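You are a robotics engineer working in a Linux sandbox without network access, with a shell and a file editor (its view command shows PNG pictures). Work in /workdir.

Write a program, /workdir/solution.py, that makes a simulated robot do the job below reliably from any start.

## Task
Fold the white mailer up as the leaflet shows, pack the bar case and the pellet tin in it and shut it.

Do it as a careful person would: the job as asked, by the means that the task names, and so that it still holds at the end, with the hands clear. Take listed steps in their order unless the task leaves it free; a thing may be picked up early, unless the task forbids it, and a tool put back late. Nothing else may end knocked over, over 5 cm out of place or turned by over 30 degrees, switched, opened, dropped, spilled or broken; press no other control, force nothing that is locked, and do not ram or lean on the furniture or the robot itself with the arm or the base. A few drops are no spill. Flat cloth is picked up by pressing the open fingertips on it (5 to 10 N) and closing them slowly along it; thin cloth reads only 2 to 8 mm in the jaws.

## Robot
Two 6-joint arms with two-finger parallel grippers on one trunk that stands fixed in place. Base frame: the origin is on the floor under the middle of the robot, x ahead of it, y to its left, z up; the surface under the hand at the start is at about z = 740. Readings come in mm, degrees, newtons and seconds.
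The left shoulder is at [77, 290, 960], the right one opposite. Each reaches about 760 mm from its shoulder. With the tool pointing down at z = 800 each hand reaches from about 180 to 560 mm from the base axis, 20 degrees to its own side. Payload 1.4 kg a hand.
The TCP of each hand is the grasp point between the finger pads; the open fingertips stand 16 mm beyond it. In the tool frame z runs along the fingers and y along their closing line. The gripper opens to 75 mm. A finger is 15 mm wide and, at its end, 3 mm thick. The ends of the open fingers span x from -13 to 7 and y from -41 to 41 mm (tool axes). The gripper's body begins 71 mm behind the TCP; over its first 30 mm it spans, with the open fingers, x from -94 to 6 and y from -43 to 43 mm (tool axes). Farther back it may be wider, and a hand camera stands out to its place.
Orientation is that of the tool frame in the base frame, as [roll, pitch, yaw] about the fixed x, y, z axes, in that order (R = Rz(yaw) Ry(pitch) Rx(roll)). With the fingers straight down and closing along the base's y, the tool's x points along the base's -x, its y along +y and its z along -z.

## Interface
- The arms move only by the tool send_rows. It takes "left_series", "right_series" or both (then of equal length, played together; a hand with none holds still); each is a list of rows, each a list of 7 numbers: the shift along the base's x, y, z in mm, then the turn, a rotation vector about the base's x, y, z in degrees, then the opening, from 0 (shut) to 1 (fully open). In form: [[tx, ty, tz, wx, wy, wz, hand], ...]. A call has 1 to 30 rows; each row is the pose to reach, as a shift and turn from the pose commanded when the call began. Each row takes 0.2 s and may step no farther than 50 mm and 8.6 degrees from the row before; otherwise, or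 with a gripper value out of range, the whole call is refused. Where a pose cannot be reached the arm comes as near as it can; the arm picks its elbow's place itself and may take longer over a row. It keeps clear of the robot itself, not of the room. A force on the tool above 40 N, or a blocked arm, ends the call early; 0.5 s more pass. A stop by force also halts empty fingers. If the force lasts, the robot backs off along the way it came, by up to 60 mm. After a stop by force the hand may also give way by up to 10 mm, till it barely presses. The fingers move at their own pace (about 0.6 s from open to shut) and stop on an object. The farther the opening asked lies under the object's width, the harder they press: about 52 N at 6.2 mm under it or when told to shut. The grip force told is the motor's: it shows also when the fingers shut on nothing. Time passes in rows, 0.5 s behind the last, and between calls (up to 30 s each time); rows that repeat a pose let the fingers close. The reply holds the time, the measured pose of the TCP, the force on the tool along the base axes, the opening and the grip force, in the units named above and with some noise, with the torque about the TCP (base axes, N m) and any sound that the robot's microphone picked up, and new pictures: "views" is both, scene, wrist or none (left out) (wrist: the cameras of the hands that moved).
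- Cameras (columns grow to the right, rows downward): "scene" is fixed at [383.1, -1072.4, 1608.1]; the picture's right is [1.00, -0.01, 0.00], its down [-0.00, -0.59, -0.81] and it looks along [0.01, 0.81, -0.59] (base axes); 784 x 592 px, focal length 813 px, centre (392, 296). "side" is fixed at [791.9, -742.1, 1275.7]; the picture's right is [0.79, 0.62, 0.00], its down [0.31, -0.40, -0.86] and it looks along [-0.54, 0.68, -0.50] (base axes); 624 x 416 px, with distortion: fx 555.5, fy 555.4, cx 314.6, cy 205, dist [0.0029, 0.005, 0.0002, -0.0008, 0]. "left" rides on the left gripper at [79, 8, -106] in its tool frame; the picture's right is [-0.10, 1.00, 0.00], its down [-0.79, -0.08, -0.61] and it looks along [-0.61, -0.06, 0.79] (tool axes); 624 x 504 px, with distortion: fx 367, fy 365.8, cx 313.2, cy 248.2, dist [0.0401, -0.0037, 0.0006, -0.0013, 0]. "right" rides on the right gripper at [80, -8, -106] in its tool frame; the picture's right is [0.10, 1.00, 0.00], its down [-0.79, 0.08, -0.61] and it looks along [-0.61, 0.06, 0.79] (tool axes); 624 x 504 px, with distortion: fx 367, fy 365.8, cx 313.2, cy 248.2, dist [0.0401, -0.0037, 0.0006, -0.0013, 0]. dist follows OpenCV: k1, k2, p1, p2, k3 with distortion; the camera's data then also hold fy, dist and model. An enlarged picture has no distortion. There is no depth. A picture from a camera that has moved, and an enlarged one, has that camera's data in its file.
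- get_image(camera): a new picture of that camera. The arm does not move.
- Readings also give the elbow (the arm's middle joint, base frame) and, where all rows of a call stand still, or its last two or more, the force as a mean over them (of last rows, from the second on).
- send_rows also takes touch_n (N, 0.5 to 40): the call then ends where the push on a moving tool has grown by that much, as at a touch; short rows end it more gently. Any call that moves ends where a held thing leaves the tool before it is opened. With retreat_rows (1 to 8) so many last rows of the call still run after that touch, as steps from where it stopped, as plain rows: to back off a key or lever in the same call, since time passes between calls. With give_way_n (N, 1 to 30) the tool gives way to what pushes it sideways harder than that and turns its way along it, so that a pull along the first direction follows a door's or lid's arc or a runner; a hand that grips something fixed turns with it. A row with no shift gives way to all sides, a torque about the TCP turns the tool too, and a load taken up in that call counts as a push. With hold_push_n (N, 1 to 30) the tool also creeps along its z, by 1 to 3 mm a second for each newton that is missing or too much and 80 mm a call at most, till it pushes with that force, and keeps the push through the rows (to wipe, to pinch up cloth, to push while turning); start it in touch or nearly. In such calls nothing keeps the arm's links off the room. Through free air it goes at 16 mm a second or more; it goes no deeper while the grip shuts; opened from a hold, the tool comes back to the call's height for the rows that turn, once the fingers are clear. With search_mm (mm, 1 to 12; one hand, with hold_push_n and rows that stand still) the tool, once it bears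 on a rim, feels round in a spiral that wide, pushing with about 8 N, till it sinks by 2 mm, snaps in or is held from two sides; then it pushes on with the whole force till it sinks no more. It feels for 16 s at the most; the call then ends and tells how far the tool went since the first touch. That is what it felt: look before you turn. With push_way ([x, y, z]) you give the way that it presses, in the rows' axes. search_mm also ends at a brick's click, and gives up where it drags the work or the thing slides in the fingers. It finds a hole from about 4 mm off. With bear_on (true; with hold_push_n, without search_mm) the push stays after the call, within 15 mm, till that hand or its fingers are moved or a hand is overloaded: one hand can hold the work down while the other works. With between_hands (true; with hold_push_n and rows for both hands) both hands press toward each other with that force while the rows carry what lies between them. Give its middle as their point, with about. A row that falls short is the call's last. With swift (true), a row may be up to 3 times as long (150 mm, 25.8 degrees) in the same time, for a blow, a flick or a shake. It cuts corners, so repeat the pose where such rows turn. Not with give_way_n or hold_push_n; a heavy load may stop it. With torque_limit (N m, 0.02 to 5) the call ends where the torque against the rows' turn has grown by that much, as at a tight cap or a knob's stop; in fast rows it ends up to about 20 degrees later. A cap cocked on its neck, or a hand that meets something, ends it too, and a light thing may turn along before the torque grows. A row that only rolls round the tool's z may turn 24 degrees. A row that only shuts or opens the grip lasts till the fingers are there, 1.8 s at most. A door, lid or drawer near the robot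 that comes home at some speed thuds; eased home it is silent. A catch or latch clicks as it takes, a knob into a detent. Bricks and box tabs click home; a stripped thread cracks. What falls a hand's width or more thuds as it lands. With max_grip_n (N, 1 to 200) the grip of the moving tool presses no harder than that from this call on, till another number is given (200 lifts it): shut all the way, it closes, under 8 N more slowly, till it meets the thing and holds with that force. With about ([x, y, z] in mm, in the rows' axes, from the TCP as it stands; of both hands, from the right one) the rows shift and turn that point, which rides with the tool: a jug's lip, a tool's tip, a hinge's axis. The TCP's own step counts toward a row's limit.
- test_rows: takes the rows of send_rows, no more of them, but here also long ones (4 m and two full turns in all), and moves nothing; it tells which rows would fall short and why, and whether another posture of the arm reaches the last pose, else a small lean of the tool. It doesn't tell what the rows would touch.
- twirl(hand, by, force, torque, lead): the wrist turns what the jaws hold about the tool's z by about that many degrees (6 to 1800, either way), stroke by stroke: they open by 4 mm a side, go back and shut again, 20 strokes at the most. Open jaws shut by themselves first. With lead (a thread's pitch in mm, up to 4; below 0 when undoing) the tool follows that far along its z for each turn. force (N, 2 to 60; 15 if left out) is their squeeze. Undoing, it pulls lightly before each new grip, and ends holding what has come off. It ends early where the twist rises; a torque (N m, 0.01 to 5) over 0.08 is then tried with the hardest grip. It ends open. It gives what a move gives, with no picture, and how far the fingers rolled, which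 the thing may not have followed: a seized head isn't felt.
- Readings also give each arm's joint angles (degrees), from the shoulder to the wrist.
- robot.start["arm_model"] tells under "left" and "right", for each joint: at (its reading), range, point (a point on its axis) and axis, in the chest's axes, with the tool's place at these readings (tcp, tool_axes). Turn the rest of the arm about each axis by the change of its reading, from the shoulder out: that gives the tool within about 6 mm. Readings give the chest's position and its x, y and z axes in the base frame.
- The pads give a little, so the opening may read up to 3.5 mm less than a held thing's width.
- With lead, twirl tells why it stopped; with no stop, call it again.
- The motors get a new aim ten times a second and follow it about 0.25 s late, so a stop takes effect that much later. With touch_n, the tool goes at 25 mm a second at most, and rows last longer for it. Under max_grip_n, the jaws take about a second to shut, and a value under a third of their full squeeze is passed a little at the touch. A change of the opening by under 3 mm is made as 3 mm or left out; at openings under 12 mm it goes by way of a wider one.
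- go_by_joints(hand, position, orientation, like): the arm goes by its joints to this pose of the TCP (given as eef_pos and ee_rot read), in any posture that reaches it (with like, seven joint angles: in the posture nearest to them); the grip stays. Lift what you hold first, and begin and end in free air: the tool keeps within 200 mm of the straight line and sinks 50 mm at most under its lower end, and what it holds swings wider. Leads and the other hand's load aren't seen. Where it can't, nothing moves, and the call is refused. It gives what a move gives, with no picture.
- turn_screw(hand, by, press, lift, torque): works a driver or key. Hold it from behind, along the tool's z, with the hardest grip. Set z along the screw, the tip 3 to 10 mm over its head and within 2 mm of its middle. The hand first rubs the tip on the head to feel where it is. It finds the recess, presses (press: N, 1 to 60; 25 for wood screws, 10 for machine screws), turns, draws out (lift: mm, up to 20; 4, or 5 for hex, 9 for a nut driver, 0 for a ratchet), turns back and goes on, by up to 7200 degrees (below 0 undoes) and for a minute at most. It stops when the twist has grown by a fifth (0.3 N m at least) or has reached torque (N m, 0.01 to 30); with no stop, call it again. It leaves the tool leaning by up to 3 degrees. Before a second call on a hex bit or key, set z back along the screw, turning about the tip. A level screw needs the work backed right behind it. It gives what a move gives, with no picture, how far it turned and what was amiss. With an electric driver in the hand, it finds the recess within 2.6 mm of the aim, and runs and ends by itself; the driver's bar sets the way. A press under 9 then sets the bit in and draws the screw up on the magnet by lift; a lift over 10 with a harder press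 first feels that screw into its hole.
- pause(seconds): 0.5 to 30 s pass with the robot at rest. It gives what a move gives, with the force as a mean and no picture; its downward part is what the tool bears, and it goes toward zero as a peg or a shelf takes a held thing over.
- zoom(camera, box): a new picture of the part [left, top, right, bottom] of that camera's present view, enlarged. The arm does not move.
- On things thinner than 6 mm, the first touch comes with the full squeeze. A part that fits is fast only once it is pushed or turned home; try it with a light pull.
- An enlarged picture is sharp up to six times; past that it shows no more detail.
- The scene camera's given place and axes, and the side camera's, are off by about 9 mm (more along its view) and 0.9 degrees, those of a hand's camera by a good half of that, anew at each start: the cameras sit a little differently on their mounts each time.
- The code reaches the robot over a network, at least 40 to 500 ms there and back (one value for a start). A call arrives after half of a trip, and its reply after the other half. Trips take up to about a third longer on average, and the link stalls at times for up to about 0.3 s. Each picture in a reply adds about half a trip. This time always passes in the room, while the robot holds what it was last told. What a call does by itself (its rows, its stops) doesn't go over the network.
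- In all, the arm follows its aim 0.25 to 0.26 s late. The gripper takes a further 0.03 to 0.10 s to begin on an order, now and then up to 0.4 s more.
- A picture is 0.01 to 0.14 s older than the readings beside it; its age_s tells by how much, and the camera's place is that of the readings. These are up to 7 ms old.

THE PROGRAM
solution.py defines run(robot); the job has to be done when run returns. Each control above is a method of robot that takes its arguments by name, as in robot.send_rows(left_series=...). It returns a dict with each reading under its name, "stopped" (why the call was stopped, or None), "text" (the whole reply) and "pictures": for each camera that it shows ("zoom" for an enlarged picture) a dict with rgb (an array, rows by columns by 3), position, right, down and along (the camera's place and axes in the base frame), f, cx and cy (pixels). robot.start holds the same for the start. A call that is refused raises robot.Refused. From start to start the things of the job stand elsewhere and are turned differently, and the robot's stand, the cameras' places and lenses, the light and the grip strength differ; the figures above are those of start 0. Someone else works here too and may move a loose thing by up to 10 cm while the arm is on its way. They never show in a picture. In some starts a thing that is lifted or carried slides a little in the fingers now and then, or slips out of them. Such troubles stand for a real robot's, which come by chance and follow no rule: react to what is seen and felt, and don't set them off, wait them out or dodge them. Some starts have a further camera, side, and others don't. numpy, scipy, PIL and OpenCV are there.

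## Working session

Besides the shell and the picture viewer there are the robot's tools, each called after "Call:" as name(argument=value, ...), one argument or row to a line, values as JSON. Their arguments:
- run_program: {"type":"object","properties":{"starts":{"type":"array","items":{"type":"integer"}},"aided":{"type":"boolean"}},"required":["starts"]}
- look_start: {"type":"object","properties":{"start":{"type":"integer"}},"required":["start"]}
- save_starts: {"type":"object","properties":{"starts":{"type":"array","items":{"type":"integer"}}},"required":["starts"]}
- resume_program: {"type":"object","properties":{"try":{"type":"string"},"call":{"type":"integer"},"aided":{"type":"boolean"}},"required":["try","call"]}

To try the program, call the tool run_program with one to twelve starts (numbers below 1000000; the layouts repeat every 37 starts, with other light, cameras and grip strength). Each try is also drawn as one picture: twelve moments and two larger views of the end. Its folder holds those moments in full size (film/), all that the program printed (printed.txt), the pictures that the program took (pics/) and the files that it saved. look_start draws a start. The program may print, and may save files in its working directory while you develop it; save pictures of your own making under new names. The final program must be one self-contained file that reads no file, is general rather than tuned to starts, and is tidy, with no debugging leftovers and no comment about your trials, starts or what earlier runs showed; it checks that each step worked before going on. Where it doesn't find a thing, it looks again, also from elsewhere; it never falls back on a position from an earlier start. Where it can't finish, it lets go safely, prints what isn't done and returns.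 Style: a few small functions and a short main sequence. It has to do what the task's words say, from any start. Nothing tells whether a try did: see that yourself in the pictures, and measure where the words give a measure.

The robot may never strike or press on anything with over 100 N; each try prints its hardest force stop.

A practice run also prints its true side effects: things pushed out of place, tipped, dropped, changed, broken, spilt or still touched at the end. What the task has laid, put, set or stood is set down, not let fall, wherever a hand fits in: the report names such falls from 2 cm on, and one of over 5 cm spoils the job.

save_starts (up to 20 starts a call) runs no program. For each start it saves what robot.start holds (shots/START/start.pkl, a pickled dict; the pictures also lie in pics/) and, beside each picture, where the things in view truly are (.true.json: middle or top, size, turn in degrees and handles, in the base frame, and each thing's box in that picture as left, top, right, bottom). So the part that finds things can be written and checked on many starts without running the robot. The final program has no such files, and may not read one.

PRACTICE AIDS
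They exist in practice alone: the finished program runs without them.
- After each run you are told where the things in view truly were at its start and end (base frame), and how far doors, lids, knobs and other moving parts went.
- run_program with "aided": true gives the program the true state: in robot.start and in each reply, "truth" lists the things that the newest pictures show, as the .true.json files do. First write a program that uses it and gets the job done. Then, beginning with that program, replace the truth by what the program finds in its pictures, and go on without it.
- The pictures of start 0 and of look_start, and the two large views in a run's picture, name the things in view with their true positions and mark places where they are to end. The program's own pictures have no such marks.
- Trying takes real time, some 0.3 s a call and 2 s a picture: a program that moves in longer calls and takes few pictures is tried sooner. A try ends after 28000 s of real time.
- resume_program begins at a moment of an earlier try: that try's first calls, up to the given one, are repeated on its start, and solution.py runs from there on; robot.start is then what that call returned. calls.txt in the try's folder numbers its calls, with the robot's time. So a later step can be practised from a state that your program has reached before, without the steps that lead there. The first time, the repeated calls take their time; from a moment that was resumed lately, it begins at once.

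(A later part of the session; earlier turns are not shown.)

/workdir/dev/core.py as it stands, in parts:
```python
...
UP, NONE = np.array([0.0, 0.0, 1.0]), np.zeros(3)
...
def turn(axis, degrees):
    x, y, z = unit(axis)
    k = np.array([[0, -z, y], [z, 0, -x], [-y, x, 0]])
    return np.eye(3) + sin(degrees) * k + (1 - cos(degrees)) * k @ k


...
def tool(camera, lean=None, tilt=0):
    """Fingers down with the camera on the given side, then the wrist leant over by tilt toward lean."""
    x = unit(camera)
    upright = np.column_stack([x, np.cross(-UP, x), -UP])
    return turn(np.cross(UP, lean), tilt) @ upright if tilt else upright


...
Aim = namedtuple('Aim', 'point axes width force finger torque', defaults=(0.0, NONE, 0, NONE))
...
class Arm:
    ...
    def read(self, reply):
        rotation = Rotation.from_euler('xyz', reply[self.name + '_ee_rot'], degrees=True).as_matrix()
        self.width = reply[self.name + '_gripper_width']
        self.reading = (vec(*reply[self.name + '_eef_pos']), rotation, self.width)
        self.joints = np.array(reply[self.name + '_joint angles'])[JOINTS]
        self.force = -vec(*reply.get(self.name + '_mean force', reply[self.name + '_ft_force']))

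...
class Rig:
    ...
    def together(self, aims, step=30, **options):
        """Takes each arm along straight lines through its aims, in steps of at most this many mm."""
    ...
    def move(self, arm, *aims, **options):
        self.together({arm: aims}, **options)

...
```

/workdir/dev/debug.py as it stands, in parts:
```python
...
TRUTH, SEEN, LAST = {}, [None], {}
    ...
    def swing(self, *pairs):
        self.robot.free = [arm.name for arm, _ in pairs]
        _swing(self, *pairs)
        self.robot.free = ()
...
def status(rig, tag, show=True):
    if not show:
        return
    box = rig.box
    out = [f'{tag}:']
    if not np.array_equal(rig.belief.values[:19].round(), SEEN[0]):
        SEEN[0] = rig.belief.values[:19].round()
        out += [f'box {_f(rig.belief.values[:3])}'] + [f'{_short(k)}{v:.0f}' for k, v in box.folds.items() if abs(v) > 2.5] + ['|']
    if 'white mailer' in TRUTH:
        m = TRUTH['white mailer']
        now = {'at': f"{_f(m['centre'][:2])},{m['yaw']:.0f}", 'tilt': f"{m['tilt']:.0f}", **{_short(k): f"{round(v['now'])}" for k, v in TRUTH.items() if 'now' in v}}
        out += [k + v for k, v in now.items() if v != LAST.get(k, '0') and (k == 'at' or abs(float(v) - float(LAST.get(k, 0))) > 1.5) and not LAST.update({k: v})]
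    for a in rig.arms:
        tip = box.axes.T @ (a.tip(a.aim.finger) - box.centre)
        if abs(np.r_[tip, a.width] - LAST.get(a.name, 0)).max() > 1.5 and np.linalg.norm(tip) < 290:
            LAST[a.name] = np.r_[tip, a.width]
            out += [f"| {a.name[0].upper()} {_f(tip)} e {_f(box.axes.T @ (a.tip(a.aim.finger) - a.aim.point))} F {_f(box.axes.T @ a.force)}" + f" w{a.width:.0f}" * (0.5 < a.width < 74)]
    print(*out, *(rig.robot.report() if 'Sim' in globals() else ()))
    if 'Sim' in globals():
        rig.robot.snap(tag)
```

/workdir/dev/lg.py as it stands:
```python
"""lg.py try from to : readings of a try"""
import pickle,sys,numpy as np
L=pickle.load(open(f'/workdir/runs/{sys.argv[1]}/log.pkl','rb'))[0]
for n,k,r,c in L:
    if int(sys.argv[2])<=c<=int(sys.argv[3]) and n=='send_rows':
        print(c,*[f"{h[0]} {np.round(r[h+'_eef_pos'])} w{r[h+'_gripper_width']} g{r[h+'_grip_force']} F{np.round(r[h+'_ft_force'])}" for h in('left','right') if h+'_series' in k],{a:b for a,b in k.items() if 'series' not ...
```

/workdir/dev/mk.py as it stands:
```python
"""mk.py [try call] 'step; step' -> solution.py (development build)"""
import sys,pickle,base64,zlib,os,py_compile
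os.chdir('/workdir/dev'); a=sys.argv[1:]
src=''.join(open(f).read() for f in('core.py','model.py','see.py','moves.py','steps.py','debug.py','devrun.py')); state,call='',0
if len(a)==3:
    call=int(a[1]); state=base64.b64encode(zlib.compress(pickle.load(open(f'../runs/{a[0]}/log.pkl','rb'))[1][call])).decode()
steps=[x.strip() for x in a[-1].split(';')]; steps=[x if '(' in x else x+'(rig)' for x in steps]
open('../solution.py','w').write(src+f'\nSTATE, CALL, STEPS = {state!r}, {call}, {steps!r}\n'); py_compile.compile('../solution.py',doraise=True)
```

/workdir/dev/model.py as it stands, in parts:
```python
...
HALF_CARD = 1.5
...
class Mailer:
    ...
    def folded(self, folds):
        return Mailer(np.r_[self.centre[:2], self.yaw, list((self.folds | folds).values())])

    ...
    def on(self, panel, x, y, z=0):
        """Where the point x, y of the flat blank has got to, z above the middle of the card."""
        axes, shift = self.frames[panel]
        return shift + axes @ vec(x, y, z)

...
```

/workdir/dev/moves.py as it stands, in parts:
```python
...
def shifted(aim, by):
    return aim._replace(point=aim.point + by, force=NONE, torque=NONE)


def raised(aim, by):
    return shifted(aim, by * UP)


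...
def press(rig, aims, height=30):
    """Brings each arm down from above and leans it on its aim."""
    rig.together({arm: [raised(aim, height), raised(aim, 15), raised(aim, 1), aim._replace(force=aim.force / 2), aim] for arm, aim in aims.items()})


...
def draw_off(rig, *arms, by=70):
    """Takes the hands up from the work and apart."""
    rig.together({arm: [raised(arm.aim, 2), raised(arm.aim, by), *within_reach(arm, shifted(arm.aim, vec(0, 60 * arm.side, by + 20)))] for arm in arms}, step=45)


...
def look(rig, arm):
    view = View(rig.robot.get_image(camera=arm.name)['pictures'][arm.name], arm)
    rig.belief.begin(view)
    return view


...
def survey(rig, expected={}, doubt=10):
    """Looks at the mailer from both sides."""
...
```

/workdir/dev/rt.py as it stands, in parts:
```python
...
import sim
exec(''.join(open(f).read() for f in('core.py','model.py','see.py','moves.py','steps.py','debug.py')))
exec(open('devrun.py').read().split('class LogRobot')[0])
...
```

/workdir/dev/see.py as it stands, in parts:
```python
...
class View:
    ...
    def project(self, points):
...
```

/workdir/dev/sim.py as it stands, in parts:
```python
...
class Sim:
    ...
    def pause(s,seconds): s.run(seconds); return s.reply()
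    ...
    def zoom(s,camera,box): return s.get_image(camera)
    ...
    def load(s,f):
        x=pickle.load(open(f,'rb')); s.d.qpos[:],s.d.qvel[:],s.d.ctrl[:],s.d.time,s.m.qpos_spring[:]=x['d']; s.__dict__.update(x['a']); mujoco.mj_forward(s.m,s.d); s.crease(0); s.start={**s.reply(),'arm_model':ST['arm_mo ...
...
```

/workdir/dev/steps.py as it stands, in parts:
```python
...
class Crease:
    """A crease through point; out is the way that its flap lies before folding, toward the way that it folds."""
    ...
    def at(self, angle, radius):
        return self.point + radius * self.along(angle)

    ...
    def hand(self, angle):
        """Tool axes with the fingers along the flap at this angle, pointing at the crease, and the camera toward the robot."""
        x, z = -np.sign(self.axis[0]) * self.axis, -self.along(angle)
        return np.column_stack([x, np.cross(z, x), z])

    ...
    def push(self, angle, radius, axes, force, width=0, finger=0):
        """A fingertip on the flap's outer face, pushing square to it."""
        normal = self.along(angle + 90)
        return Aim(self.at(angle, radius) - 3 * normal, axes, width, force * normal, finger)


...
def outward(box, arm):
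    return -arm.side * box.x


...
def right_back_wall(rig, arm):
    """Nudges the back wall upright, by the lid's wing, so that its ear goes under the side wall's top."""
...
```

Call:
resume_program(
  try="024_start25",
  call=123,
  aided=true,
)

```text
start 25: the program ran to its end; ended at 394 s after 26 calls; force stops 0; side effects: none; picture: runs/025_start25/film.png
truly, at the start (base frame, mm): white mailer middle [407.0, -8.0, 741.0], turned -83.0 degrees; bar case middle [676.0, 225.0, 748.0], turned 100.0 degrees; white mailer inside top [411.0, -7.0, 743.0], turned -83.0 degrees; pellet tin middle [322.0, -237.0, 748.0], turned -14.0 degrees; white mailer right front ear middle [339.0, -135.0, 741.0], turned to -0.0 degrees (shut 90.0, open 0.0); white mailer front wall middle [324.0, -18.0, 741.0], turned to 0.0 degrees (shut 90.0, open 0.0); white mailer right outer wall middle [423.0, -136.0, 741.0], turned to -0.0 degrees (shut 90.0, open 0.0); white mailer right wall top middle [427.0, -169.0, 741.0], turned to 0.0 degrees (shut 90.0, open 0.0); white mailer right inner wall middle [431.0, -202.0, 741.0], turned to 0.0 degrees (shut 90.0, open 0.0); white mailer right back ear middle [504.0, -116.0, 741.0], turned to 0.0 degrees (shut 90.0, open 0.0); white mailer back wall middle [492.0, 2.0, 741.0], turned to -0.0 degrees (shut 90.0, open 0.0); white mailer left front ear middle [311.0, 100.0, 741.0], turned to -0.0 degrees (shut 90.0, open 0.0); white mailer left outer wall middle [392.0, 120.0, 741.0], turned to -0.0 degrees (shut 90.0, open 0.0); white mailer right lid wing middle [587.0, -96.0, 741.0], turned to 0.0 degrees (shut 90.0, open 0.0); white mailer left wall top middle [388.0, 154.0, 741.0], turned to 0.0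 degrees (shut 90.0, open 0.0); white mailer left back ear middle [476.0, 120.0, 741.0], turned to 0.0 degrees (shut 90.0, open 0.0)
truly, at the end (base frame, mm): white mailer middle [357.0, 5.0, 741.0], turned -90.0 degrees; bar case middle [387.0, 473.0, 748.0], turned 137.0 degrees; white mailer inside top [361.0, 5.0, 743.0], turned -90.0 degrees; pellet tin middle [388.0, -483.0, 748.0], turned -57.0 degrees; white mailer left lid wing middle [434.0, 114.0, 852.0], turned to 0.0 degrees (shut 90.0, open 0.0); white mailer right lid wing middle [433.0, -105.0, 852.0], turned to 1.4 degrees (shut 90.0, open 0.0); white mailer tuck flap middle [460.0, 4.0, 926.0], turned to -1.3 degrees (shut 90.0, open 0.0); white mailer right wall top middle [357.0, -90.0, 803.0], turned to 78.2 degrees (shut 90.0, open 0.0); white mailer lid middle [434.0, 4.0, 852.0], turned to -14.2 degrees (shut 90.0, open 0.0); white mailer left back ear middle [419.0, 123.0, 770.0], turned to -13.1 degrees (shut 90.0, open 0.0); white mailer right back ear middle [390.0, -90.0, 773.0], turned to 89.5 degrees (shut 90.0, open 0.0); white mailer right outer wall middle [357.0, -94.0, 772.0], turned to 89.7 degrees (shut 90.0, open 0.0); white mailer right inner wall middle [357.0, -87.0, 774.0], turned to 101.0 degrees (shut 90.0, open 0.0); white mailer right front ear middle [327.0, -90.0, 770.0], turned to 89.5 degrees (shut 90.0, open 0.0); white mailer left front ear middle [295.0, 122.0, 771.0], turned to -22.5 degrees (shut 90.0, open 0.0); white mailer left wall top middle [358.0, 168.0, 742.0], turned to -0.0 degrees (shut 90.0, open 0.0)
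truly, parts that move: white mailer right front ear turns from 90 (shut) to 0 (open) degrees: -0 at the start, -44.1 to 169.2 on the way, 89.5 at the end; white mailer front wall turns from 90 (shut) to 0 (open) degrees: 0 at the start, 0 to 150.8 on the way, 91.1 at the end; white mailer right outer wall turns from 90 (shut) to 0 (open) degrees: -0 at the start, -0.1 to 89.7 on the way, 89.7 at the end; white mailer right wall top turns from 90 (shut) to 0 (open) degrees: 0 at the start, 0 to 96.9 on the way, 78.2 at the end; white mailer right inner wall turns from 90 (shut) to 0 (open) degrees: 0 at the start, 0 to 101.7 on the way, 101 at the end; white mailer right back ear turns from 90 (shut) to 0 (open) degrees: 0 at the start, -27.6 to 166.1 on the way, 89.5 at the end; white mailer back wall turns from 90 (shut) to 0 (open) degrees: -0 at the start, -0.3 to 146.3 on the way, 85 at the end; white mailer left front ear turns from 90 (shut) to 0 (open) degrees: -0 at the start, -44.1 to -0 on the way, -22.5 at the end
under: box 357,2,270 FW78 BW85 lid-15 RFE87 RBE86 LBE-14 | at357,10,-89 RIW2 FW91 LFE-22 RWT2 lid-15 ROW2 BW80 LBE-13 RFE87 RBE85 | L -50,-63,28 e -10,-8,-4 F 4,1,-16 w2 | R 209,-11,1 e 6,4,-4 F -4,-0,0
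righted: lid-8 ROW7 BW92 RLW7 | R 100,56,109 e -0,-3,-2 F -2,-1,-1
under: lid-14 ROW9 BW85 RLW2 | R 203,-16,10 e 0,-1,-0 F -3,-2,1
up: RIW7 RWT8 ROW77 RFE89 RBE87 | R 101,-14,108 e -4,1,2 F 0,-1,1
over: RIW12 RWT90 ROW82 | R 67,-8,64 e -3,-3,-2 F 0,1,-4
down: RIW64 RWT97 ROW89 RBE90 | R 68,-6,31 e 3,-1,-3 F 2,0,-3 w66
closing: at357,6,-90 | L -47,-62,28 e -7,-7,-5 F 2,1,-14 w2 | R 83,-6,23 e -12,-1,-2 F 0,0,-1 w25
pinched: at357,5,-90 RIW91 RWT78 | R 85,-6,23 e -10,-1,-1 F -0,0,-3 w17
dragged: RIW98 RWT74 | R 86,-12,8 e -9,-7,-17 F 3,-2,-15 w17
opened: RIW102 RWT78 | R 95,-11,14 e 1,-6,-10 F -0,0,0 w51
side free: | L -100,-58,151 e -0,-2,-1 F -1,-0,0 w30 | R 157,-4,141 e 3,1,-3 F 1,-1,-0 w51
merits [339, 295]:
seen: box 353,6,270 FW91 BW86 lid-16 RFE85 RBE82 ROW86 RWT69 RIW85 LBE-14 |
== 149 fold_side(rig, rig.right, rig.left)
```

```bash
cd /workdir/dev; python3 - <<'E'
import pickle
L=pickle.load(open('../runs/025_start25/log.pkl','rb'))[0]
for n,k,r,c in L:
    if 138<=c<=145:
        print(c,n,{a:b for a,b in k.items() if 'series' not in a},[x for x in r.keys() if not x.startswith(('left','right','chest'))], r.get('right_gripper_width'), r.get('right_grip_force'))
        if c in(142,): print(r['text'][:1500])
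E
python3 lg.py 025_start25 136 147; ls ../runs/025_start25/pics ../runs/025_start25/film
```

```text
138 send_rows {} ['stopped', 'text', 'clock', 'truth', 'pictures'] 75.1 0.3
139 send_rows {} ['stopped', 'text', 'clock', 'truth', 'pictures'] 66.2 0.8
140 send_rows {} ['stopped', 'text', 'clock', 'truth', 'pictures'] 25.4 0.5
141 send_rows {'max_grip_n': 25} ['stopped', 'text', 'clock', 'truth', 'pictures'] 16.6 20.6
142 send_rows {'max_grip_n': 8} ['stopped', 'text', 'clock', 'truth', 'pictures'] 16.9 8.8
clock: 381.4
left_eef_pos: [300.4, 50.3, 783.8]
left_ee_rot: [-180.0, 23.9, 90.3]
left_ft_force: [-0.1, 1.1, 14.0]
left_mean force: [-0.78, 1.49, 14.41]
left_torque: [-0.06, 0.05, 0.0]
left_gripper_width: 2.3
left_grip_force: 30.0
left_joint angles: [42.8, 23.8, 0.0, 124.6, 14.8, 72.8, -44.3]
left_elbow: [153.1, 214.1, 1202.1]
right_eef_pos: [344.2, -83.6, 764.5]
right_ee_rot: [178.1, 19.7, -176.5]
right_ft_force: [1.5, 2.0, 12.9]
right_mean force: [1.61, 2.73, 14.62]
right_torque: [0.09, -0.06, -0.01]
right_gripper_width: 16.9
right_grip_force: 8.8
right_joint angles: [37.9, 29.0, 0.0, 121.8, 11.7, 99.4, 32.6]
right_elbow: [177.0, -208.9, 1191.0]
right joints allow a turn about the tool's z of: [80.0, -80.0]
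chest position: [-0.2, 0.1, 959.9]
chest axes: [[1.0, 0.0, 0.0003], [0.0, 1.0, -0.0001], [-0.0003, 0.0001, 1.0]]
143 send_rows {'max_grip_n': 200} ['stopped', 'text', 'clock', 'truth', 'pictures'] 50.6 0.2
144 send_rows {} ['stopped', 'text', 'clock', 'truth', 'pictures'] 50.6 0.1
145 send_rows {'max_grip_n': 200} ['stopped', 'text', 'clock', 'truth', 'pictures'] 50.6 0.0
136 r [ 345. -217.  757.] w0.0 g43.7 F[ 2. -3. -1.] 
137 r [ 344. -110.  861.] w0.0 g43.8 F[ 1.  0. -1.] 
138 r [ 350. -104.  820.] w75.1 g0.3 F[-1.  0.  4.] 
139 r [350. -99. 787.] w66.2 g0.8 F[0. 2. 3.] 
140 r [350. -80. 780.] w25.4 g0.5 F[-0.  1.  1.] 
141 r [350. -82. 780.] w16.6 g20.6 F[-1. -0.  4.] {'max_grip_n': 25}
142 r [344. -84. 764.] w16.9 g8.8 F[ 2.  2. 13.] {'max_grip_n': 8}
143 r [344. -92. 771.] w50.6 g0.2 F[ 0. -0. -0.] {'max_grip_n': 200}
144 r [ 352. -155.  898.] w50.6 g0.1 F[1. 0. 1.] 
145 l [304.  45. 785.] w30.2 g0.0 F[-0. -0.  0.] {'max_grip_n': 200}
146 l [305. 106. 907.] w30.2 g0.0 F[ 0. -1. -0.] 
147 l [ 380.  155. 1009.] w74.5 g0.1 F[-1.  1. -0.] r [ 384. -145. 1009.] w74.5 g0.2 F[ 0. -0. -0.] 
../runs/025_start25/film:
00_113s.png
01_127s.png
02_134s.png
03_177s.png
04_187s.png
05_231s.png
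06_262s.png
07_296s.png
08_314s.png
09_349s.png
10_368s.png
11_394s.png

../runs/025_start25/pics:
159_right.json
159_right.png
187_left.json
187_left.png
188_right.json
188_right.png
```

View /workdir/runs/025_start25/film.png

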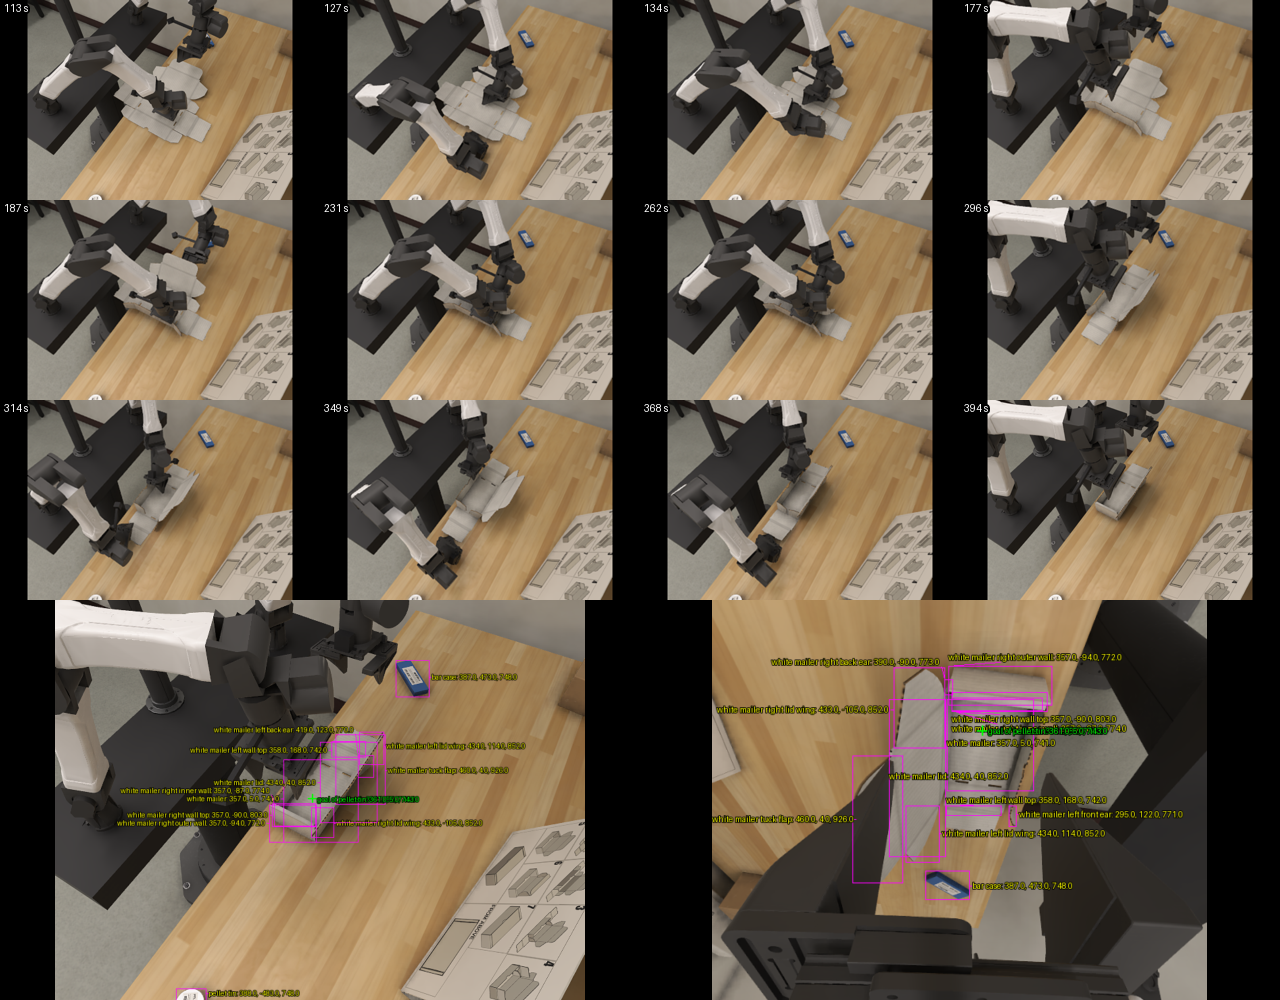

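```bash
cd /workdir/dev; python3 - <<'E'
import cv2,numpy as np
a=cv2.imread('../runs/025_start25/pics/187_left.png'); b=cv2.imread('../runs/025_start25/pics/188_right.png')
print(a.shape)
cv2.imwrite('/tmp/m.png',np.hstack([cv2.resize(a[60:260,200:440],None,fx=3,fy=3,interpolation=cv2.INTER_CUBIC),cv2.resize(b[160:360,200:440],None,fx=3,fy=3,interpolation=cv2.INTER_CUBIC)]))
E
tail -28 ../runs/025_start25/calls.txt | cut -c1-220
```

```text
(504, 624, 3)
122 337.0 s get_image
123 337.4 s get_image
124 341.2 s send_rows
125 342.8 s send_rows
126 346.4 s send_rows
127 348.0 s send_rows
128 349.4 s send_rows
129 352.0 s send_rows
130 354.4 s send_rows
131 357.6 s send_rows
132 360.1 s send_rows
133 362.1 s send_rows
134 363.7 s send_rows
135 366.9 s send_rows
136 368.3 s send_rows
137 370.9 s send_rows
138 373.2 s send_rows
139 375.2 s send_rows
140 377.2 s send_rows
141 379.4 s send_rows
142 381.4 s send_rows
143 383.8 s send_rows
144 385.8 s send_rows
145 388.0 s send_rows
146 390.0 s send_rows
147 393.5 s send_rows
148 393.7 s get_image
149 394.2 s get_image
```

View /tmp/m.png

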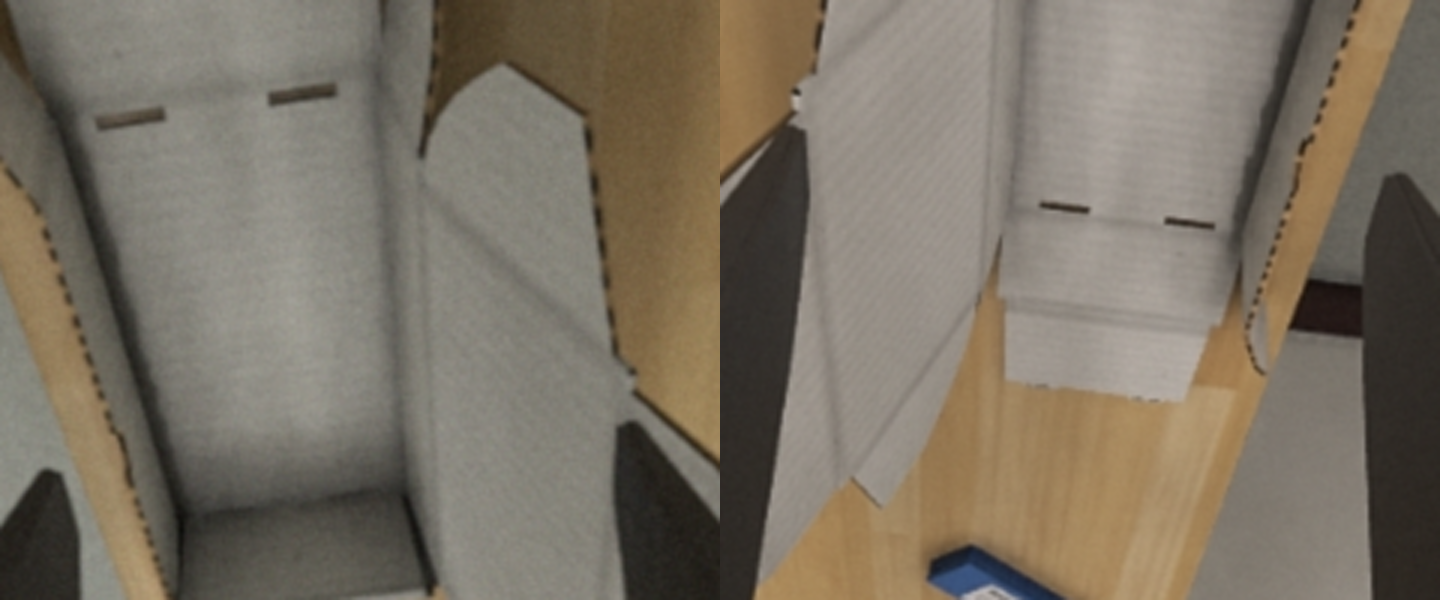

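```bash
cd /workdir/dev; python3 - <<'E'
import cv2,numpy as np
a=cv2.imread('../runs/025_start25/pics/187_left.png'); b=cv2.imread('../runs/025_start25/pics/188_right.png')
f=lambda x:cv2.convertScaleAbs(cv2.resize(x,None,fx=5,fy=5,interpolation=cv2.INTER_CUBIC),alpha=1.5)
cv2.imwrite('/tmp/m.png',np.hstack([f(a[200:300,240:360]),f(b[30:130,280:430])]))
E
```

```text
(no output)
```

View /tmp/m.png

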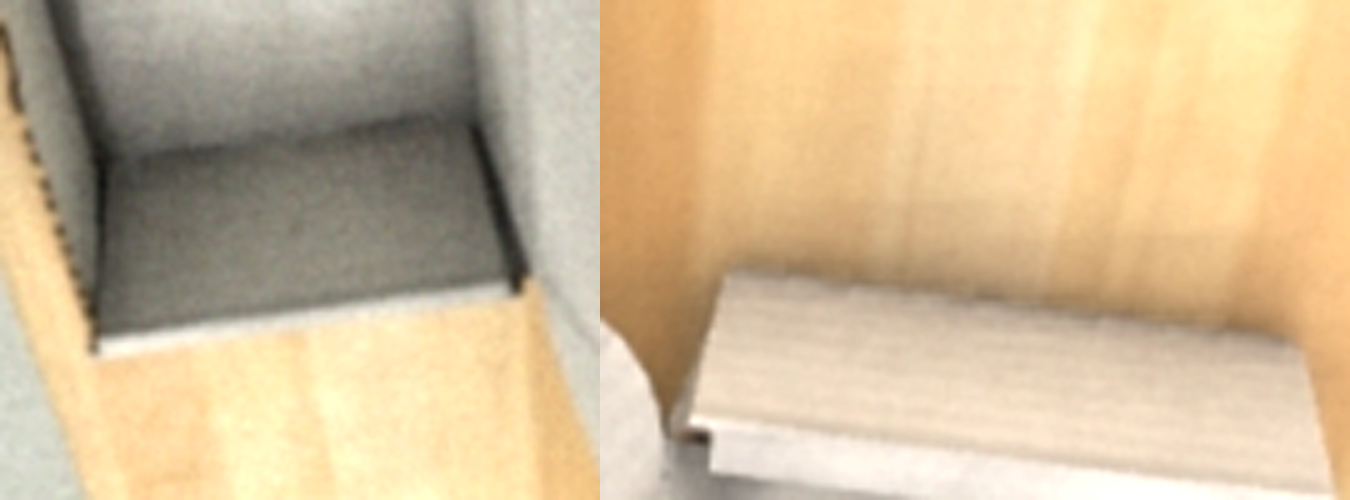

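```bash
cd /workdir/dev; python3 - <<'E'
import pickle,glob,collections,re
C=collections.Counter()
for f in sorted(glob.glob('../runs/*/log.pkl')):
    try: L=pickle.load(open(f,'rb'))
    except Exception as e: continue
    L=L[0] if isinstance(L,tuple) else L
    for e in L:
        r=e[2]
        for l in r.get('text','').split('\n'):
            C[re.sub(r'[-\d.]+','#',l.split(':')[0])[:70]]+=1
for k,v in C.items(): print(v,k)
E
grep -rh -i -E "click|thud|sound" ../runs/*/calls.txt ../runs/*/printed.txt | head
```

```text
819 clock
819 left_eef_pos
819 left_ee_rot
819 left_ft_force
819 left_torque
819 left_gripper_width
819 left_grip_force
819 left_joint angles
819 left_elbow
819 right_eef_pos
819 right_ee_rot
819 right_ft_force
819 right_torque
819 right_gripper_width
819 right_grip_force
819 right_joint angles
819 right_elbow
819 chest position
819 chest axes
385 left joints allow a turn about the tool's z of
517 right joints allow a turn about the tool's z of
238 taken
23 # times; it has an f, cx and cy of its own
90 left_mean force
90 right_mean force
3 right hand out of reach, approached as far as the arm can
2 left hand out of reach, approached as far as the arm can
```

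```bash
ls -la --time-style=full-iso /workdir/solution.py /workdir/runs/025_start25/printed.txt
```

```text
-rw-r--r-- 1 agent agent  1042 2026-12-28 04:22:25.900037373 +0000 /workdir/runs/025_start25/printed.txt
-rw-r--r-- 1 agent agent 85327 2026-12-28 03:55:22.666220372 +0000 /workdir/solution.py
```

```bash
cd /workdir/dev; export OMP_NUM_THREADS=1
sed -i "s/'debug.py','devrun.py'));/'debug.py','devrun.py','x.py'));/" mk.py
sed -i "s/'steps.py','debug.py')))/'steps.py','debug.py','x.py')))/" rt.py
cat > x.py <<'E'


def side_x(rig, worker, holder):
    box = rig.box
    out = outward(box, worker)
    foot, top = (Crease(box.at(-98.2 * worker.side, y, HALF_CARD + z), out) for y, z in ((-15, 0), (-5, 61)))
    inner = -foot.outer_finger
    lean = lambda angle, back: turn(-box.x, -back) @ foot.hand(angle)
    hold = Aim(box.folded({'front wall': 88}).on('front wall', 40 * worker.side, -85), tool(-out, -out, 25), 0)
    before = Aim(foot.at(2, 150), foot.hand(35))
    lift = lambda angles: [foot.push(a, 105, lean(35 + a / 4, a / 5), 1.4, 0, inner) for a in angles]
    rig.swing((holder, raised(hold._replace(width=50), 80)), (worker, raised(before, 50)))
    rig.together({holder: [raised(hold._replace(width=50), z) for z in (20, 0)], worker: [raised(before, z) for z in (20, 0)]})
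    rig.move(holder, hold, hold=4, max_grip_n=30)
    rig.move(holder, raised(hold, 28), step=10)
    rig.move(worker, before._replace(point=foot.at(2, 105)), step=20)
    rig.move(holder, hold, hold._replace(force=-12 * UP), step=10)
    rig.move(worker, *lift((15, 30, 45, 20)), raised(before._replace(point=foot.at(8, 170)), 0), step=30)
    right_back_wall(rig, worker)
    rig.swing((worker, raised(before, 20)))
    rig.move(worker, raised(before, 4), before._replace(point=foot.at(5, 105)))
    rig.move(worker, *lift((15, 30, 50, 70, 88)), step=20)
    status(rig, 'up')
    rig.move(worker, *[top.push(a, r, lean(h, 20), f, w, inner) for a, r, f, h, w in (
        (95, 32, 2, 60, 10), (110, 28, 4, 65, 20), (135, 26, 5, 75, 40), (160, 26, 5, 85, 65), (180, 28, 5, 90, 75))], step=15)
    status(rig, 'over')
    rig.move(worker, *[top.push(a, r, lean(90, 20), 3.5, w, inner) for a, r, w in ((195, 36, 75), (210, 42, 75), (225, 44, 66))], step=10)
    status(rig, 'down')
    pinch = Aim(top.point - 6 * out - 43 * UP, lean(90, 20), 45, -2 * UP)
    rig.move(worker, pinch, pinch._replace(width=25), hold=1)
    status(rig, 'closing')
    rig.move(worker, pinch._replace(width=0), hold=5, max_grip_n=200)
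    status(rig, 'pinched')
    rig.robot.pause(seconds=3)
    status(rig, 'paused')
    rig.move(worker, pinch._replace(width=50), hold=1)
    status(rig, 'opened')
    draw_off(rig, worker, by=100)
    rig.move(holder, hold, hold._replace(width=30), hold=1, max_grip_n=200)
    draw_off(rig, holder, by=100)
    survey(rig, {f'{worker.name} {part}': 90 for part in ('outer wall', 'wall top', 'inner wall', 'front ear', 'back ear')} | {'front wall': 85, 'back wall': 85})
    status(rig, 'seen')


def seat_x(rig, worker, holder):
    box = rig.box
    out = outward(box, worker)
    for force in 10, 20, 30:
        aim = Aim(box.at(-78 * worker.side, 0, 64), tool(-out, out, 45), 50, -force * UP)
        if force == 10:
            rig.swing((worker, raised(aim, 60)))
        press(rig, {worker: aim}, 20) if force == 10 else rig.move(worker, aim, hold=3)
        status(rig, f'pressed {force}')
    draw_off(rig, worker)
    status(rig, 'free')
    foot = Crease(box.at(-95 * worker.side, -5, 14), out)
    pinch = Aim(foot.point, turn(-box.x, -20) @ foot.hand(90), 45)
    rig.swing((worker, raised(pinch, 80)))
    rig.move(worker, raised(pinch, 20), pinch)
    rig.move(worker, pinch._replace(width=0), hold=6, max_grip_n=200)
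    status(rig, 'pinched')
    rig.move(worker, pinch, hold=1)
    draw_off(rig, worker)
    status(rig, 'free')
    survey(rig)
    for arm in rig.arms:
        v = look(rig, arm)
        c = v.project(rig.box.at(-91 * worker.side, 0, 30))
        rig.robot.zoom(camera=arm.name, box=[int(c[0] - 80), int(c[1] - 60), int(c[0] + 80), int(c[1] + 60)])
E
sed -i "s/f\"{round(v\['now'\])}\"/f\"{v['now']:.0f}\"/" debug.py
timeout 570 python3 rt.py ears88 xx 'side_x(rig,R,L); seat_x(rig,R,L)' '[((0,-420,250),(0,-60,60))]' 2>&1 | cut -c1-250
```

```text
righted: box 359,-0,-90 FW86 BW86 lid-21 RFE84 RBE83 | at357,2,-89 FW92 BW92 lid-7 RFE82 RBE82 ROW9 RLW5 | L -43,-57,30 e -3,-2,-3 F 1,0,-14 w3 | R 99,63,108 e -1,-2,-1 F -2,-5,1
up: FW90 BW85 lid-21 RFE89 RBE89 ROW85 RWT4 RIW3 RLW-0 | R 103,-16,107 e -2,-1,1 F -1,-4,0
over: RWT94 RIW8 | R 70,-9,62 e -0,-4,-3 F -3,2,-4
down: BW87 ROW89 RWT98 RIW52 | R 70,-7,32 e 5,-2,-1 F 2,-1,-5 w66
closing: RIW62 | R 86,-5,20 e -6,0,0 F -1,2,-3 w25
pinched: RWT96 RIW85 | R 94,-5,19 e 1,0,-0 F -1,1,-3 w10
paused:
opened: RIW83 | R 94,-6,17 e 2,-1,-3 F -0,-0,-1 w50
merits [355, 317]:
seen: box 355,2,-89 FW88 BW87 lid-22 RFE83 RBE82 ROW86 RWT95 RIW92 |
pressed 10: | R 78,-1,66 e -0,-1,2 F -0,-1,-14 w50
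pressed 20:
pressed 30:
free: | R 139,1,155 e 1,1,1 F 1,1,2 w50
pinched: at358,1,-89 | R 96,-6,12 e 1,-1,-2 F -0,-1,-0 w10
free: at358,-0,-89 | R 157,-6,105 e 2,-0,1 F 2,-3,-0 w45
```

```bash
cd /workdir/dev; export OMP_NUM_THREADS=1; python3 mk.py 024_start25 123 'side_x(rig, rig.right, rig.left); seat_x(rig, rig.right, rig.left)'
```

```text
(no output)
```

Call:
resume_program(
  try="024_start25",
  call=123,
  aided=true,
)

```text
start 25: the program ran to its end; ended at 430 s after 43 calls; force stops 0; side effects: none; picture: runs/026_start25/film.png
truly, at the start (base frame, mm): white mailer middle [407.0, -8.0, 741.0], turned -83.0 degrees; bar case middle [676.0, 225.0, 748.0], turned 100.0 degrees; white mailer inside top [411.0, -7.0, 743.0], turned -83.0 degrees; pellet tin middle [322.0, -237.0, 748.0], turned -14.0 degrees; white mailer right front ear middle [339.0, -135.0, 741.0], turned to -0.0 degrees (shut 90.0, open 0.0); white mailer front wall middle [324.0, -18.0, 741.0], turned to 0.0 degrees (shut 90.0, open 0.0); white mailer right outer wall middle [423.0, -136.0, 741.0], turned to -0.0 degrees (shut 90.0, open 0.0); white mailer right wall top middle [427.0, -169.0, 741.0], turned to 0.0 degrees (shut 90.0, open 0.0); white mailer right inner wall middle [431.0, -202.0, 741.0], turned to 0.0 degrees (shut 90.0, open 0.0); white mailer right back ear middle [504.0, -116.0, 741.0], turned to 0.0 degrees (shut 90.0, open 0.0); white mailer back wall middle [492.0, 2.0, 741.0], turned to -0.0 degrees (shut 90.0, open 0.0); white mailer left front ear middle [311.0, 100.0, 741.0], turned to -0.0 degrees (shut 90.0, open 0.0); white mailer left outer wall middle [392.0, 120.0, 741.0], turned to -0.0 degrees (shut 90.0, open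 0.0); white mailer right lid wing middle [587.0, -96.0, 741.0], turned to 0.0 degrees (shut 90.0, open 0.0); white mailer left wall top middle [388.0, 154.0, 741.0], turned to 0.0 degrees (shut 90.0, open 0.0); white mailer left back ear middle [476.0, 120.0, 741.0], turned to 0.0 degrees (shut 90.0, open 0.0)
truly, at the end (base frame, mm): white mailer middle [339.0, 41.0, 741.0], turned -79.0 degrees; bar case middle [387.0, 473.0, 748.0], turned 137.0 degrees; white mailer inside top [343.0, 41.0, 743.0], turned -79.0 degrees; pellet tin middle [388.0, -483.0, 748.0], turned -57.0 degrees; white mailer left lid wing middle [401.0, 164.0, 850.0], turned to 0.0 degrees (shut 90.0, open 0.0); white mailer tuck flap middle [455.0, 64.0, 921.0], turned to -1.3 degrees (shut 90.0, open 0.0); white mailer right lid wing middle [443.0, -50.0, 850.0], turned to 1.4 degrees (shut 90.0, open 0.0); white mailer lid middle [422.0, 57.0, 850.0], turned to -17.1 degrees (shut 90.0, open 0.0); white mailer right inner wall middle [369.0, -109.0, 774.0], turned to 64.0 degrees (shut 90.0, open 0.0); white mailer left back ear middle [378.0, 169.0, 770.0], turned to -13.1 degrees (shut 90.0, open 0.0); white mailer right back ear middle [395.0, -54.0, 773.0], turned to 67.6 degrees (shut 90.0, open 0.0); white mailer right front ear middle [326.0, -68.0, 772.0], turned to 67.4 degrees (shut 90.0, open 0.0); white mailer right wall top middle [371.0, -118.0, 744.0], turned to 48.7 degrees (shut 90.0, open 0.0); white mailer back wall middle [396.0, 52.0, 772.0], turned to 82.3 degrees (shut 90.0, open 0.0); white mailer left front ear middle [253.0, 143.0, 770.0], turned to -22.5 degrees (shut 90.0, open 0.0); white mailer right outer wall middle [364.0, -86.0, 741.0], turned to -0.0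 degrees (shut 90.0, open 0.0)
truly, parts that move: white mailer right front ear turns from 90 (shut) to 0 (open) degrees: -0 at the start, -0 to 89.5 on the way, 67.4 at the end; white mailer front wall turns from 90 (shut) to 0 (open) degrees: 0 at the start, 0 to 105.4 on the way, 86.8 at the end; white mailer right outer wall turns from 90 (shut) to 0 (open) degrees: -0 at the start, -23.7 to 90 on the way, -0 at the end; white mailer right wall top turns from 90 (shut) to 0 (open) degrees: 0 at the start, 0 to 97.5 on the way, 48.7 at the end; white mailer right inner wall turns from 90 (shut) to 0 (open) degrees: 0 at the start, 0 to 111.1 on the way, 64 at the end; white mailer right back ear turns from 90 (shut) to 0 (open) degrees: 0 at the start, 0 to 94.2 on the way, 67.6 at the end; white mailer back wall turns from 90 (shut) to 0 (open) degrees: -0 at the start, -0 to 92.3 on the way, 82.3 at the end; white mailer left front ear turns from 90 (shut) to 0 (open) degrees: -0 at the start, -22.6 to -0 on the way, -22.5 at the end
righted: box 357,2,270 FW78 BW85 lid-15 RFE87 RBE86 LBE-14 | at357,10,-89 tilt2 FW93 LFE-22 lid-8 ROW8 BW92 LBE-13 RFE87 RBE86 RLW7 | L -50,-64,29 e -10,-8,-4 F 2,1,-17 w2 | R 100,56,109 e -0,-4,-2 F -1,-1,1
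up: tilt0 RIW7 FW91 RWT7 lid-14 ROW77 BW84 RFE89 RLW2 | R 101,-13,109 e -3,2,2 F -1,-0,0
over: RIW13 RWT89 ROW81 RBE88 | R 68,-8,64 e -2,-3,-2 F 1,1,-5
down: RIW63 RWT98 ROW89 BW86 | R 67,-8,29 e 2,-3,-4 F 0,1,-1 w66
closing: at357,7,-90 RIW65 RWT96 | L -48,-63,28 e -8,-8,-4 F 1,0,-14 w2 | R 80,-5,19 e -13,-0,-1 F 1,0,-0 w25
pinched: RIW111 RWT69 RBE90 | R 87,-5,19 e -5,-0,-1 F 2,-0,-4 w8
paused:
opened: RIW89 | R 87,-5,18 e -5,-0,-1 F 1,-0,-1 w50
merits [322, 230]: RIW64 RWT52 ROW51 RFE87 RBE86
seen: box 353,7,270 FW91 BW85 lid-16 RFE90 RBE90 ROW50 RWT61 RIW82 LBE-14 |
== 149 side_x(rig, rig.right, rig.left)
pressed 10: RIW70 RWT50 RBE89 | R 78,-2,66 e -0,-2,2 F 1,0,-14 w50
pressed 20: RIW75 RWT44 ROW54 RBE93 | R 77,-5,62 e -1,-5,-2 F 3,0,-21 w50
pressed 30: RIW80 RWT39 | R 78,-7,57 e 0,-7,-7 F 4,-0,-28 w50
free: at357,6,-90 RIW64 RWT47 ROW51 RBE86 | R 136,2,153 e -2,2,-1 F -1,0,1 w50
pinched: at341,25,-77 tilt21 RIW99 FW105 RWT45 ROW-24 BW84 RFE47 RBE51 | R 107,15,37 e 12,20,23 F -3,2,-16 w8
free: at339,41,-79 tilt0 RIW64 FW87 RWT49 lid-17 ROW-0 BW82 RFE67 RBE68 | R 155,-6,101 e -0,-0,-3 F 0,-2,-0 w45
met 92/680: box 353,8,270 FW91 BW85 lid-16 RFE90 RBE90 ROW50 RWT61 RIW82 LBE-14 | | R 137,19,254 e -0,-1,-1 F -1,1,-0
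== 166 seat_x(rig, rig.right, rig.left)
```

```bash
ls /workdir/runs/026_start25/pics
```

```text
160_right.json
160_right.png
187_left.json
187_left.png
188_right.json
188_right.png
202_left.json
202_left.png
203_right.json
203_right.png
204_left.json
204_left.png
205_zoom.json
205_zoom.png
206_right.json
206_right.png
207_zoom.json
207_zoom.png
```

```bash
cd /workdir/dev; export OMP_NUM_THREADS=1; python3 - <<'E'
s=open('x.py').read()
s=s.replace("""top.point - 6 * out - 43 * UP""","""top.point - 6 * out - 39 * UP""")
s=s.replace("""    rig.robot.pause(seconds=3)
    status(rig, 'paused')
    rig.move(worker, pinch._replace(width=50), hold=1)
""","""    rig.move(worker, pinch._replace(width=0), hold=3, max_grip_n=8)
    status(rig, 'eased')
    rig.move(worker, pinch._replace(width=0, force=-12 * UP), hold=2)
    status(rig, 'dragged')
    rig.move(worker, pinch._replace(width=0, force=-22 * UP), hold=2)
    status(rig, 'dragged')
    rig.move(worker, shifted(pinch._replace(width=0), -12 * UP), shifted(pinch._replace(width=50), -12 * UP), hold=1)
""")
s=s.replace("""    out = outward(box, worker)
    for force in""","""    out = outward(box, worker)
    if TRUTH['right outer wall']['now'] < 80:
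        return
    for force in""")
s=s[:s.index("    foot = Crease(box.at(-95")]+s[s.index("    survey(rig)\n    for arm"):]
open('x.py','w').write(s)
s=open('debug.py').read()
s=s.replace("> 1.5) and not LAST","> 0.5 + ('W' not in k[1:])) and not LAST")
open('debug.py','w').write(s)
E
python3 mk.py 024_start25 123 'side_x(rig, rig.right, rig.left); seat_x(rig, rig.right, rig.left)'; tail -25 x.py
```

```text
    draw_off(rig, worker, by=100)
    rig.move(holder, hold, hold._replace(width=30), hold=1, max_grip_n=200)
    draw_off(rig, holder, by=100)
    survey(rig, {f'{worker.name} {part}': 90 for part in ('outer wall', 'wall top', 'inner wall', 'front ear', 'back ear')} | {'front wall': 85, 'back wall': 85})
    status(rig, 'seen')


def seat_x(rig, worker, holder):
    box = rig.box
    out = outward(box, worker)
    if TRUTH['right outer wall']['now'] < 80:
        return
    for force in 10, 20, 30:
        aim = Aim(box.at(-78 * worker.side, 0, 64), tool(-out, out, 45), 50, -force * UP)
        if force == 10:
            rig.swing((worker, raised(aim, 60)))
        press(rig, {worker: aim}, 20) if force == 10 else rig.move(worker, aim, hold=3)
        status(rig, f'pressed {force}')
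    draw_off(rig, worker)
    status(rig, 'free')
    survey(rig)
    for arm in rig.arms:
        v = look(rig, arm)
        c = v.project(rig.box.at(-91 * worker.side, 0, 30))
        rig.robot.zoom(camera=arm.name, box=[int(c[0] - 80), int(c[1] - 60), int(c[0] + 80), int(c[1] + 60)])
```

Call:
resume_program(
  try="024_start25",
  call=123,
  aided=true,
)

```text
start 25: the program ran to its end; ended at 422 s after 40 calls; force stops 0; side effects: none; picture: runs/027_start25/film.png
truly, at the start (base frame, mm): white mailer middle [407.0, -8.0, 741.0], turned -83.0 degrees; bar case middle [676.0, 225.0, 748.0], turned 100.0 degrees; white mailer inside top [411.0, -7.0, 743.0], turned -83.0 degrees; pellet tin middle [322.0, -237.0, 748.0], turned -14.0 degrees; white mailer right front ear middle [339.0, -135.0, 741.0], turned to -0.0 degrees (shut 90.0, open 0.0); white mailer front wall middle [324.0, -18.0, 741.0], turned to 0.0 degrees (shut 90.0, open 0.0); white mailer right outer wall middle [423.0, -136.0, 741.0], turned to -0.0 degrees (shut 90.0, open 0.0); white mailer right wall top middle [427.0, -169.0, 741.0], turned to 0.0 degrees (shut 90.0, open 0.0); white mailer right inner wall middle [431.0, -202.0, 741.0], turned to 0.0 degrees (shut 90.0, open 0.0); white mailer right back ear middle [504.0, -116.0, 741.0], turned to 0.0 degrees (shut 90.0, open 0.0); white mailer back wall middle [492.0, 2.0, 741.0], turned to -0.0 degrees (shut 90.0, open 0.0); white mailer left front ear middle [311.0, 100.0, 741.0], turned to -0.0 degrees (shut 90.0, open 0.0); white mailer left outer wall middle [392.0, 120.0, 741.0], turned to -0.0 degrees (shut 90.0, open 0.0); white mailer right lid wing middle [587.0, -96.0, 741.0], turned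 to 0.0 degrees (shut 90.0, open 0.0); white mailer left wall top middle [388.0, 154.0, 741.0], turned to 0.0 degrees (shut 90.0, open 0.0); white mailer left back ear middle [476.0, 120.0, 741.0], turned to 0.0 degrees (shut 90.0, open 0.0)
truly, at the end (base frame, mm): white mailer middle [356.0, 3.0, 741.0], turned -91.0 degrees; bar case middle [387.0, 473.0, 748.0], turned 137.0 degrees; white mailer inside top [360.0, 3.0, 743.0], turned -91.0 degrees; pellet tin middle [388.0, -483.0, 748.0], turned -57.0 degrees; white mailer right lid wing middle [426.0, -107.0, 853.0], turned to 1.4 degrees (shut 90.0, open 0.0); white mailer tuck flap middle [450.0, 2.0, 929.0], turned to -1.3 degrees (shut 90.0, open 0.0); white mailer left lid wing middle [429.0, 112.0, 853.0], turned to 0.0 degrees (shut 90.0, open 0.0); white mailer right wall top middle [355.0, -92.0, 802.0], turned to 92.1 degrees (shut 90.0, open 0.0); white mailer lid middle [427.0, 2.0, 853.0], turned to -14.5 degrees (shut 90.0, open 0.0); white mailer right outer wall middle [355.0, -95.0, 772.0], turned to 89.6 degrees (shut 90.0, open 0.0); white mailer right back ear middle [386.0, -92.0, 771.0], turned to 89.5 degrees (shut 90.0, open 0.0); white mailer right inner wall middle [355.0, -88.0, 772.0], turned to 87.2 degrees (shut 90.0, open 0.0); white mailer left back ear middle [418.0, 121.0, 770.0], turned to -13.1 degrees (shut 90.0, open 0.0); white mailer right front ear middle [325.0, -92.0, 770.0], turned to 89.5 degrees (shut 90.0, open 0.0); white mailer left front ear middle [295.0, 121.0, 771.0], turned to -22.5 degrees (shut 90.0, open 0.0); white mailer left wall top middle [358.0, 166.0, 742.0], turned to 0.0 degrees (shut 90.0, open 0.0)
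truly, parts that move: white mailer right front ear turns from 90 (shut) to 0 (open) degrees: -0 at the start, -0 to 89.7 on the way, 89.5 at the end; white mailer front wall turns from 90 (shut) to 0 (open) degrees: 0 at the start, 0 to 92.5 on the way, 91 at the end; white mailer right outer wall turns from 90 (shut) to 0 (open) degrees: -0 at the start, -0 to 90.2 on the way, 89.6 at the end; white mailer right wall top turns from 90 (shut) to 0 (open) degrees: 0 at the start, 0 to 97 on the way, 92.1 at the end; white mailer right inner wall turns from 90 (shut) to 0 (open) degrees: 0 at the start, 0 to 111.4 on the way, 87.2 at the end; white mailer right back ear turns from 90 (shut) to 0 (open) degrees: 0 at the start, 0 to 89.7 on the way, 89.5 at the end; white mailer back wall turns from 90 (shut) to 0 (open) degrees: -0 at the start, -0 to 92.3 on the way, 88 at the end; white mailer left front ear turns from 90 (shut) to 0 (open) degrees: -0 at the start, -22.6 to -0 on the way, -22.5 at the end
righted: box 357,2,270 FW78 BW85 lid-15 RFE87 RBE86 LBE-14 | at356,10,-89 RIW1 FW92 LFE-22 RWT1 lid-8 ROW7 BW92 LBE-13 RFE87 RBE85 RLW6 | L -51,-65,28 e -11,-10,-5 F 3,1,-17 w2 | R 99,56,108 e -1,-4,-3 F 0,-1,0
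up: at356,10,-90 RIW6 FW91 RWT7 lid-14 ROW77 BW84 RFE89 RBE87 RLW2 | R 102,-14,109 e -3,1,3 F -1,-0,1
over: RIW13 RWT90 ROW82 | R 68,-8,64 e -3,-3,-2 F 0,1,-5
down: RIW64 RWT97 ROW89 BW86 RBE90 | R 68,-6,31 e 3,-1,-2 F 0,0,-2 w66
closing: at356,6,-90 RIW63 | L -47,-63,28 e -7,-8,-5 F 2,0,-15 w2 | R 80,-4,23 e -12,1,-0 F 1,0,-1 w25
pinched: at357,6,-90 RIW111 RWT69 ROW90 RLW1 | R 87,-5,23 e -5,0,-1 F 1,0,-3 w8
eased:
dragged: RIW101 RWT79 | R 88,-5,20 e -4,-0,-3 F 1,0,-11 w9
  ~ heard: click, click
dragged: RIW100 RWT80 BW87 | R 89,-9,12 e -4,-4,-12 F 2,-1,-14 w9
opened: RIW99 BW88 | R 89,-4,13 e -3,1,2 F -0,0,-0 w50
merits [332, 283]: box 357,1,270 FW78 BW85 lid-15 RFE87 RBE86 LBE-14 |
seen: box 352,7,270 FW91 BW88 lid-15 RFE85 RBE84 ROW87 RWT94 RIW91 LBE-14 |
== 151 side_x(rig, rig.right, rig.left)
pressed 10: RIW98 RWT81 | R 80,-1,64 e 2,-1,-0 F 0,1,-11 w51
pressed 20: RIW87 RWT93 | R 81,-2,60 e 3,-2,-4 F -0,2,-23 w51
pressed 30: | R 81,-7,55 e 3,-7,-9 F 0,-0,-30 w51
free: at356,3,-91 RWT92 | R 138,1,152 e -0,1,-2 F 1,1,0 w51
== 163 seat_x(rig, rig.right, rig.left)
```

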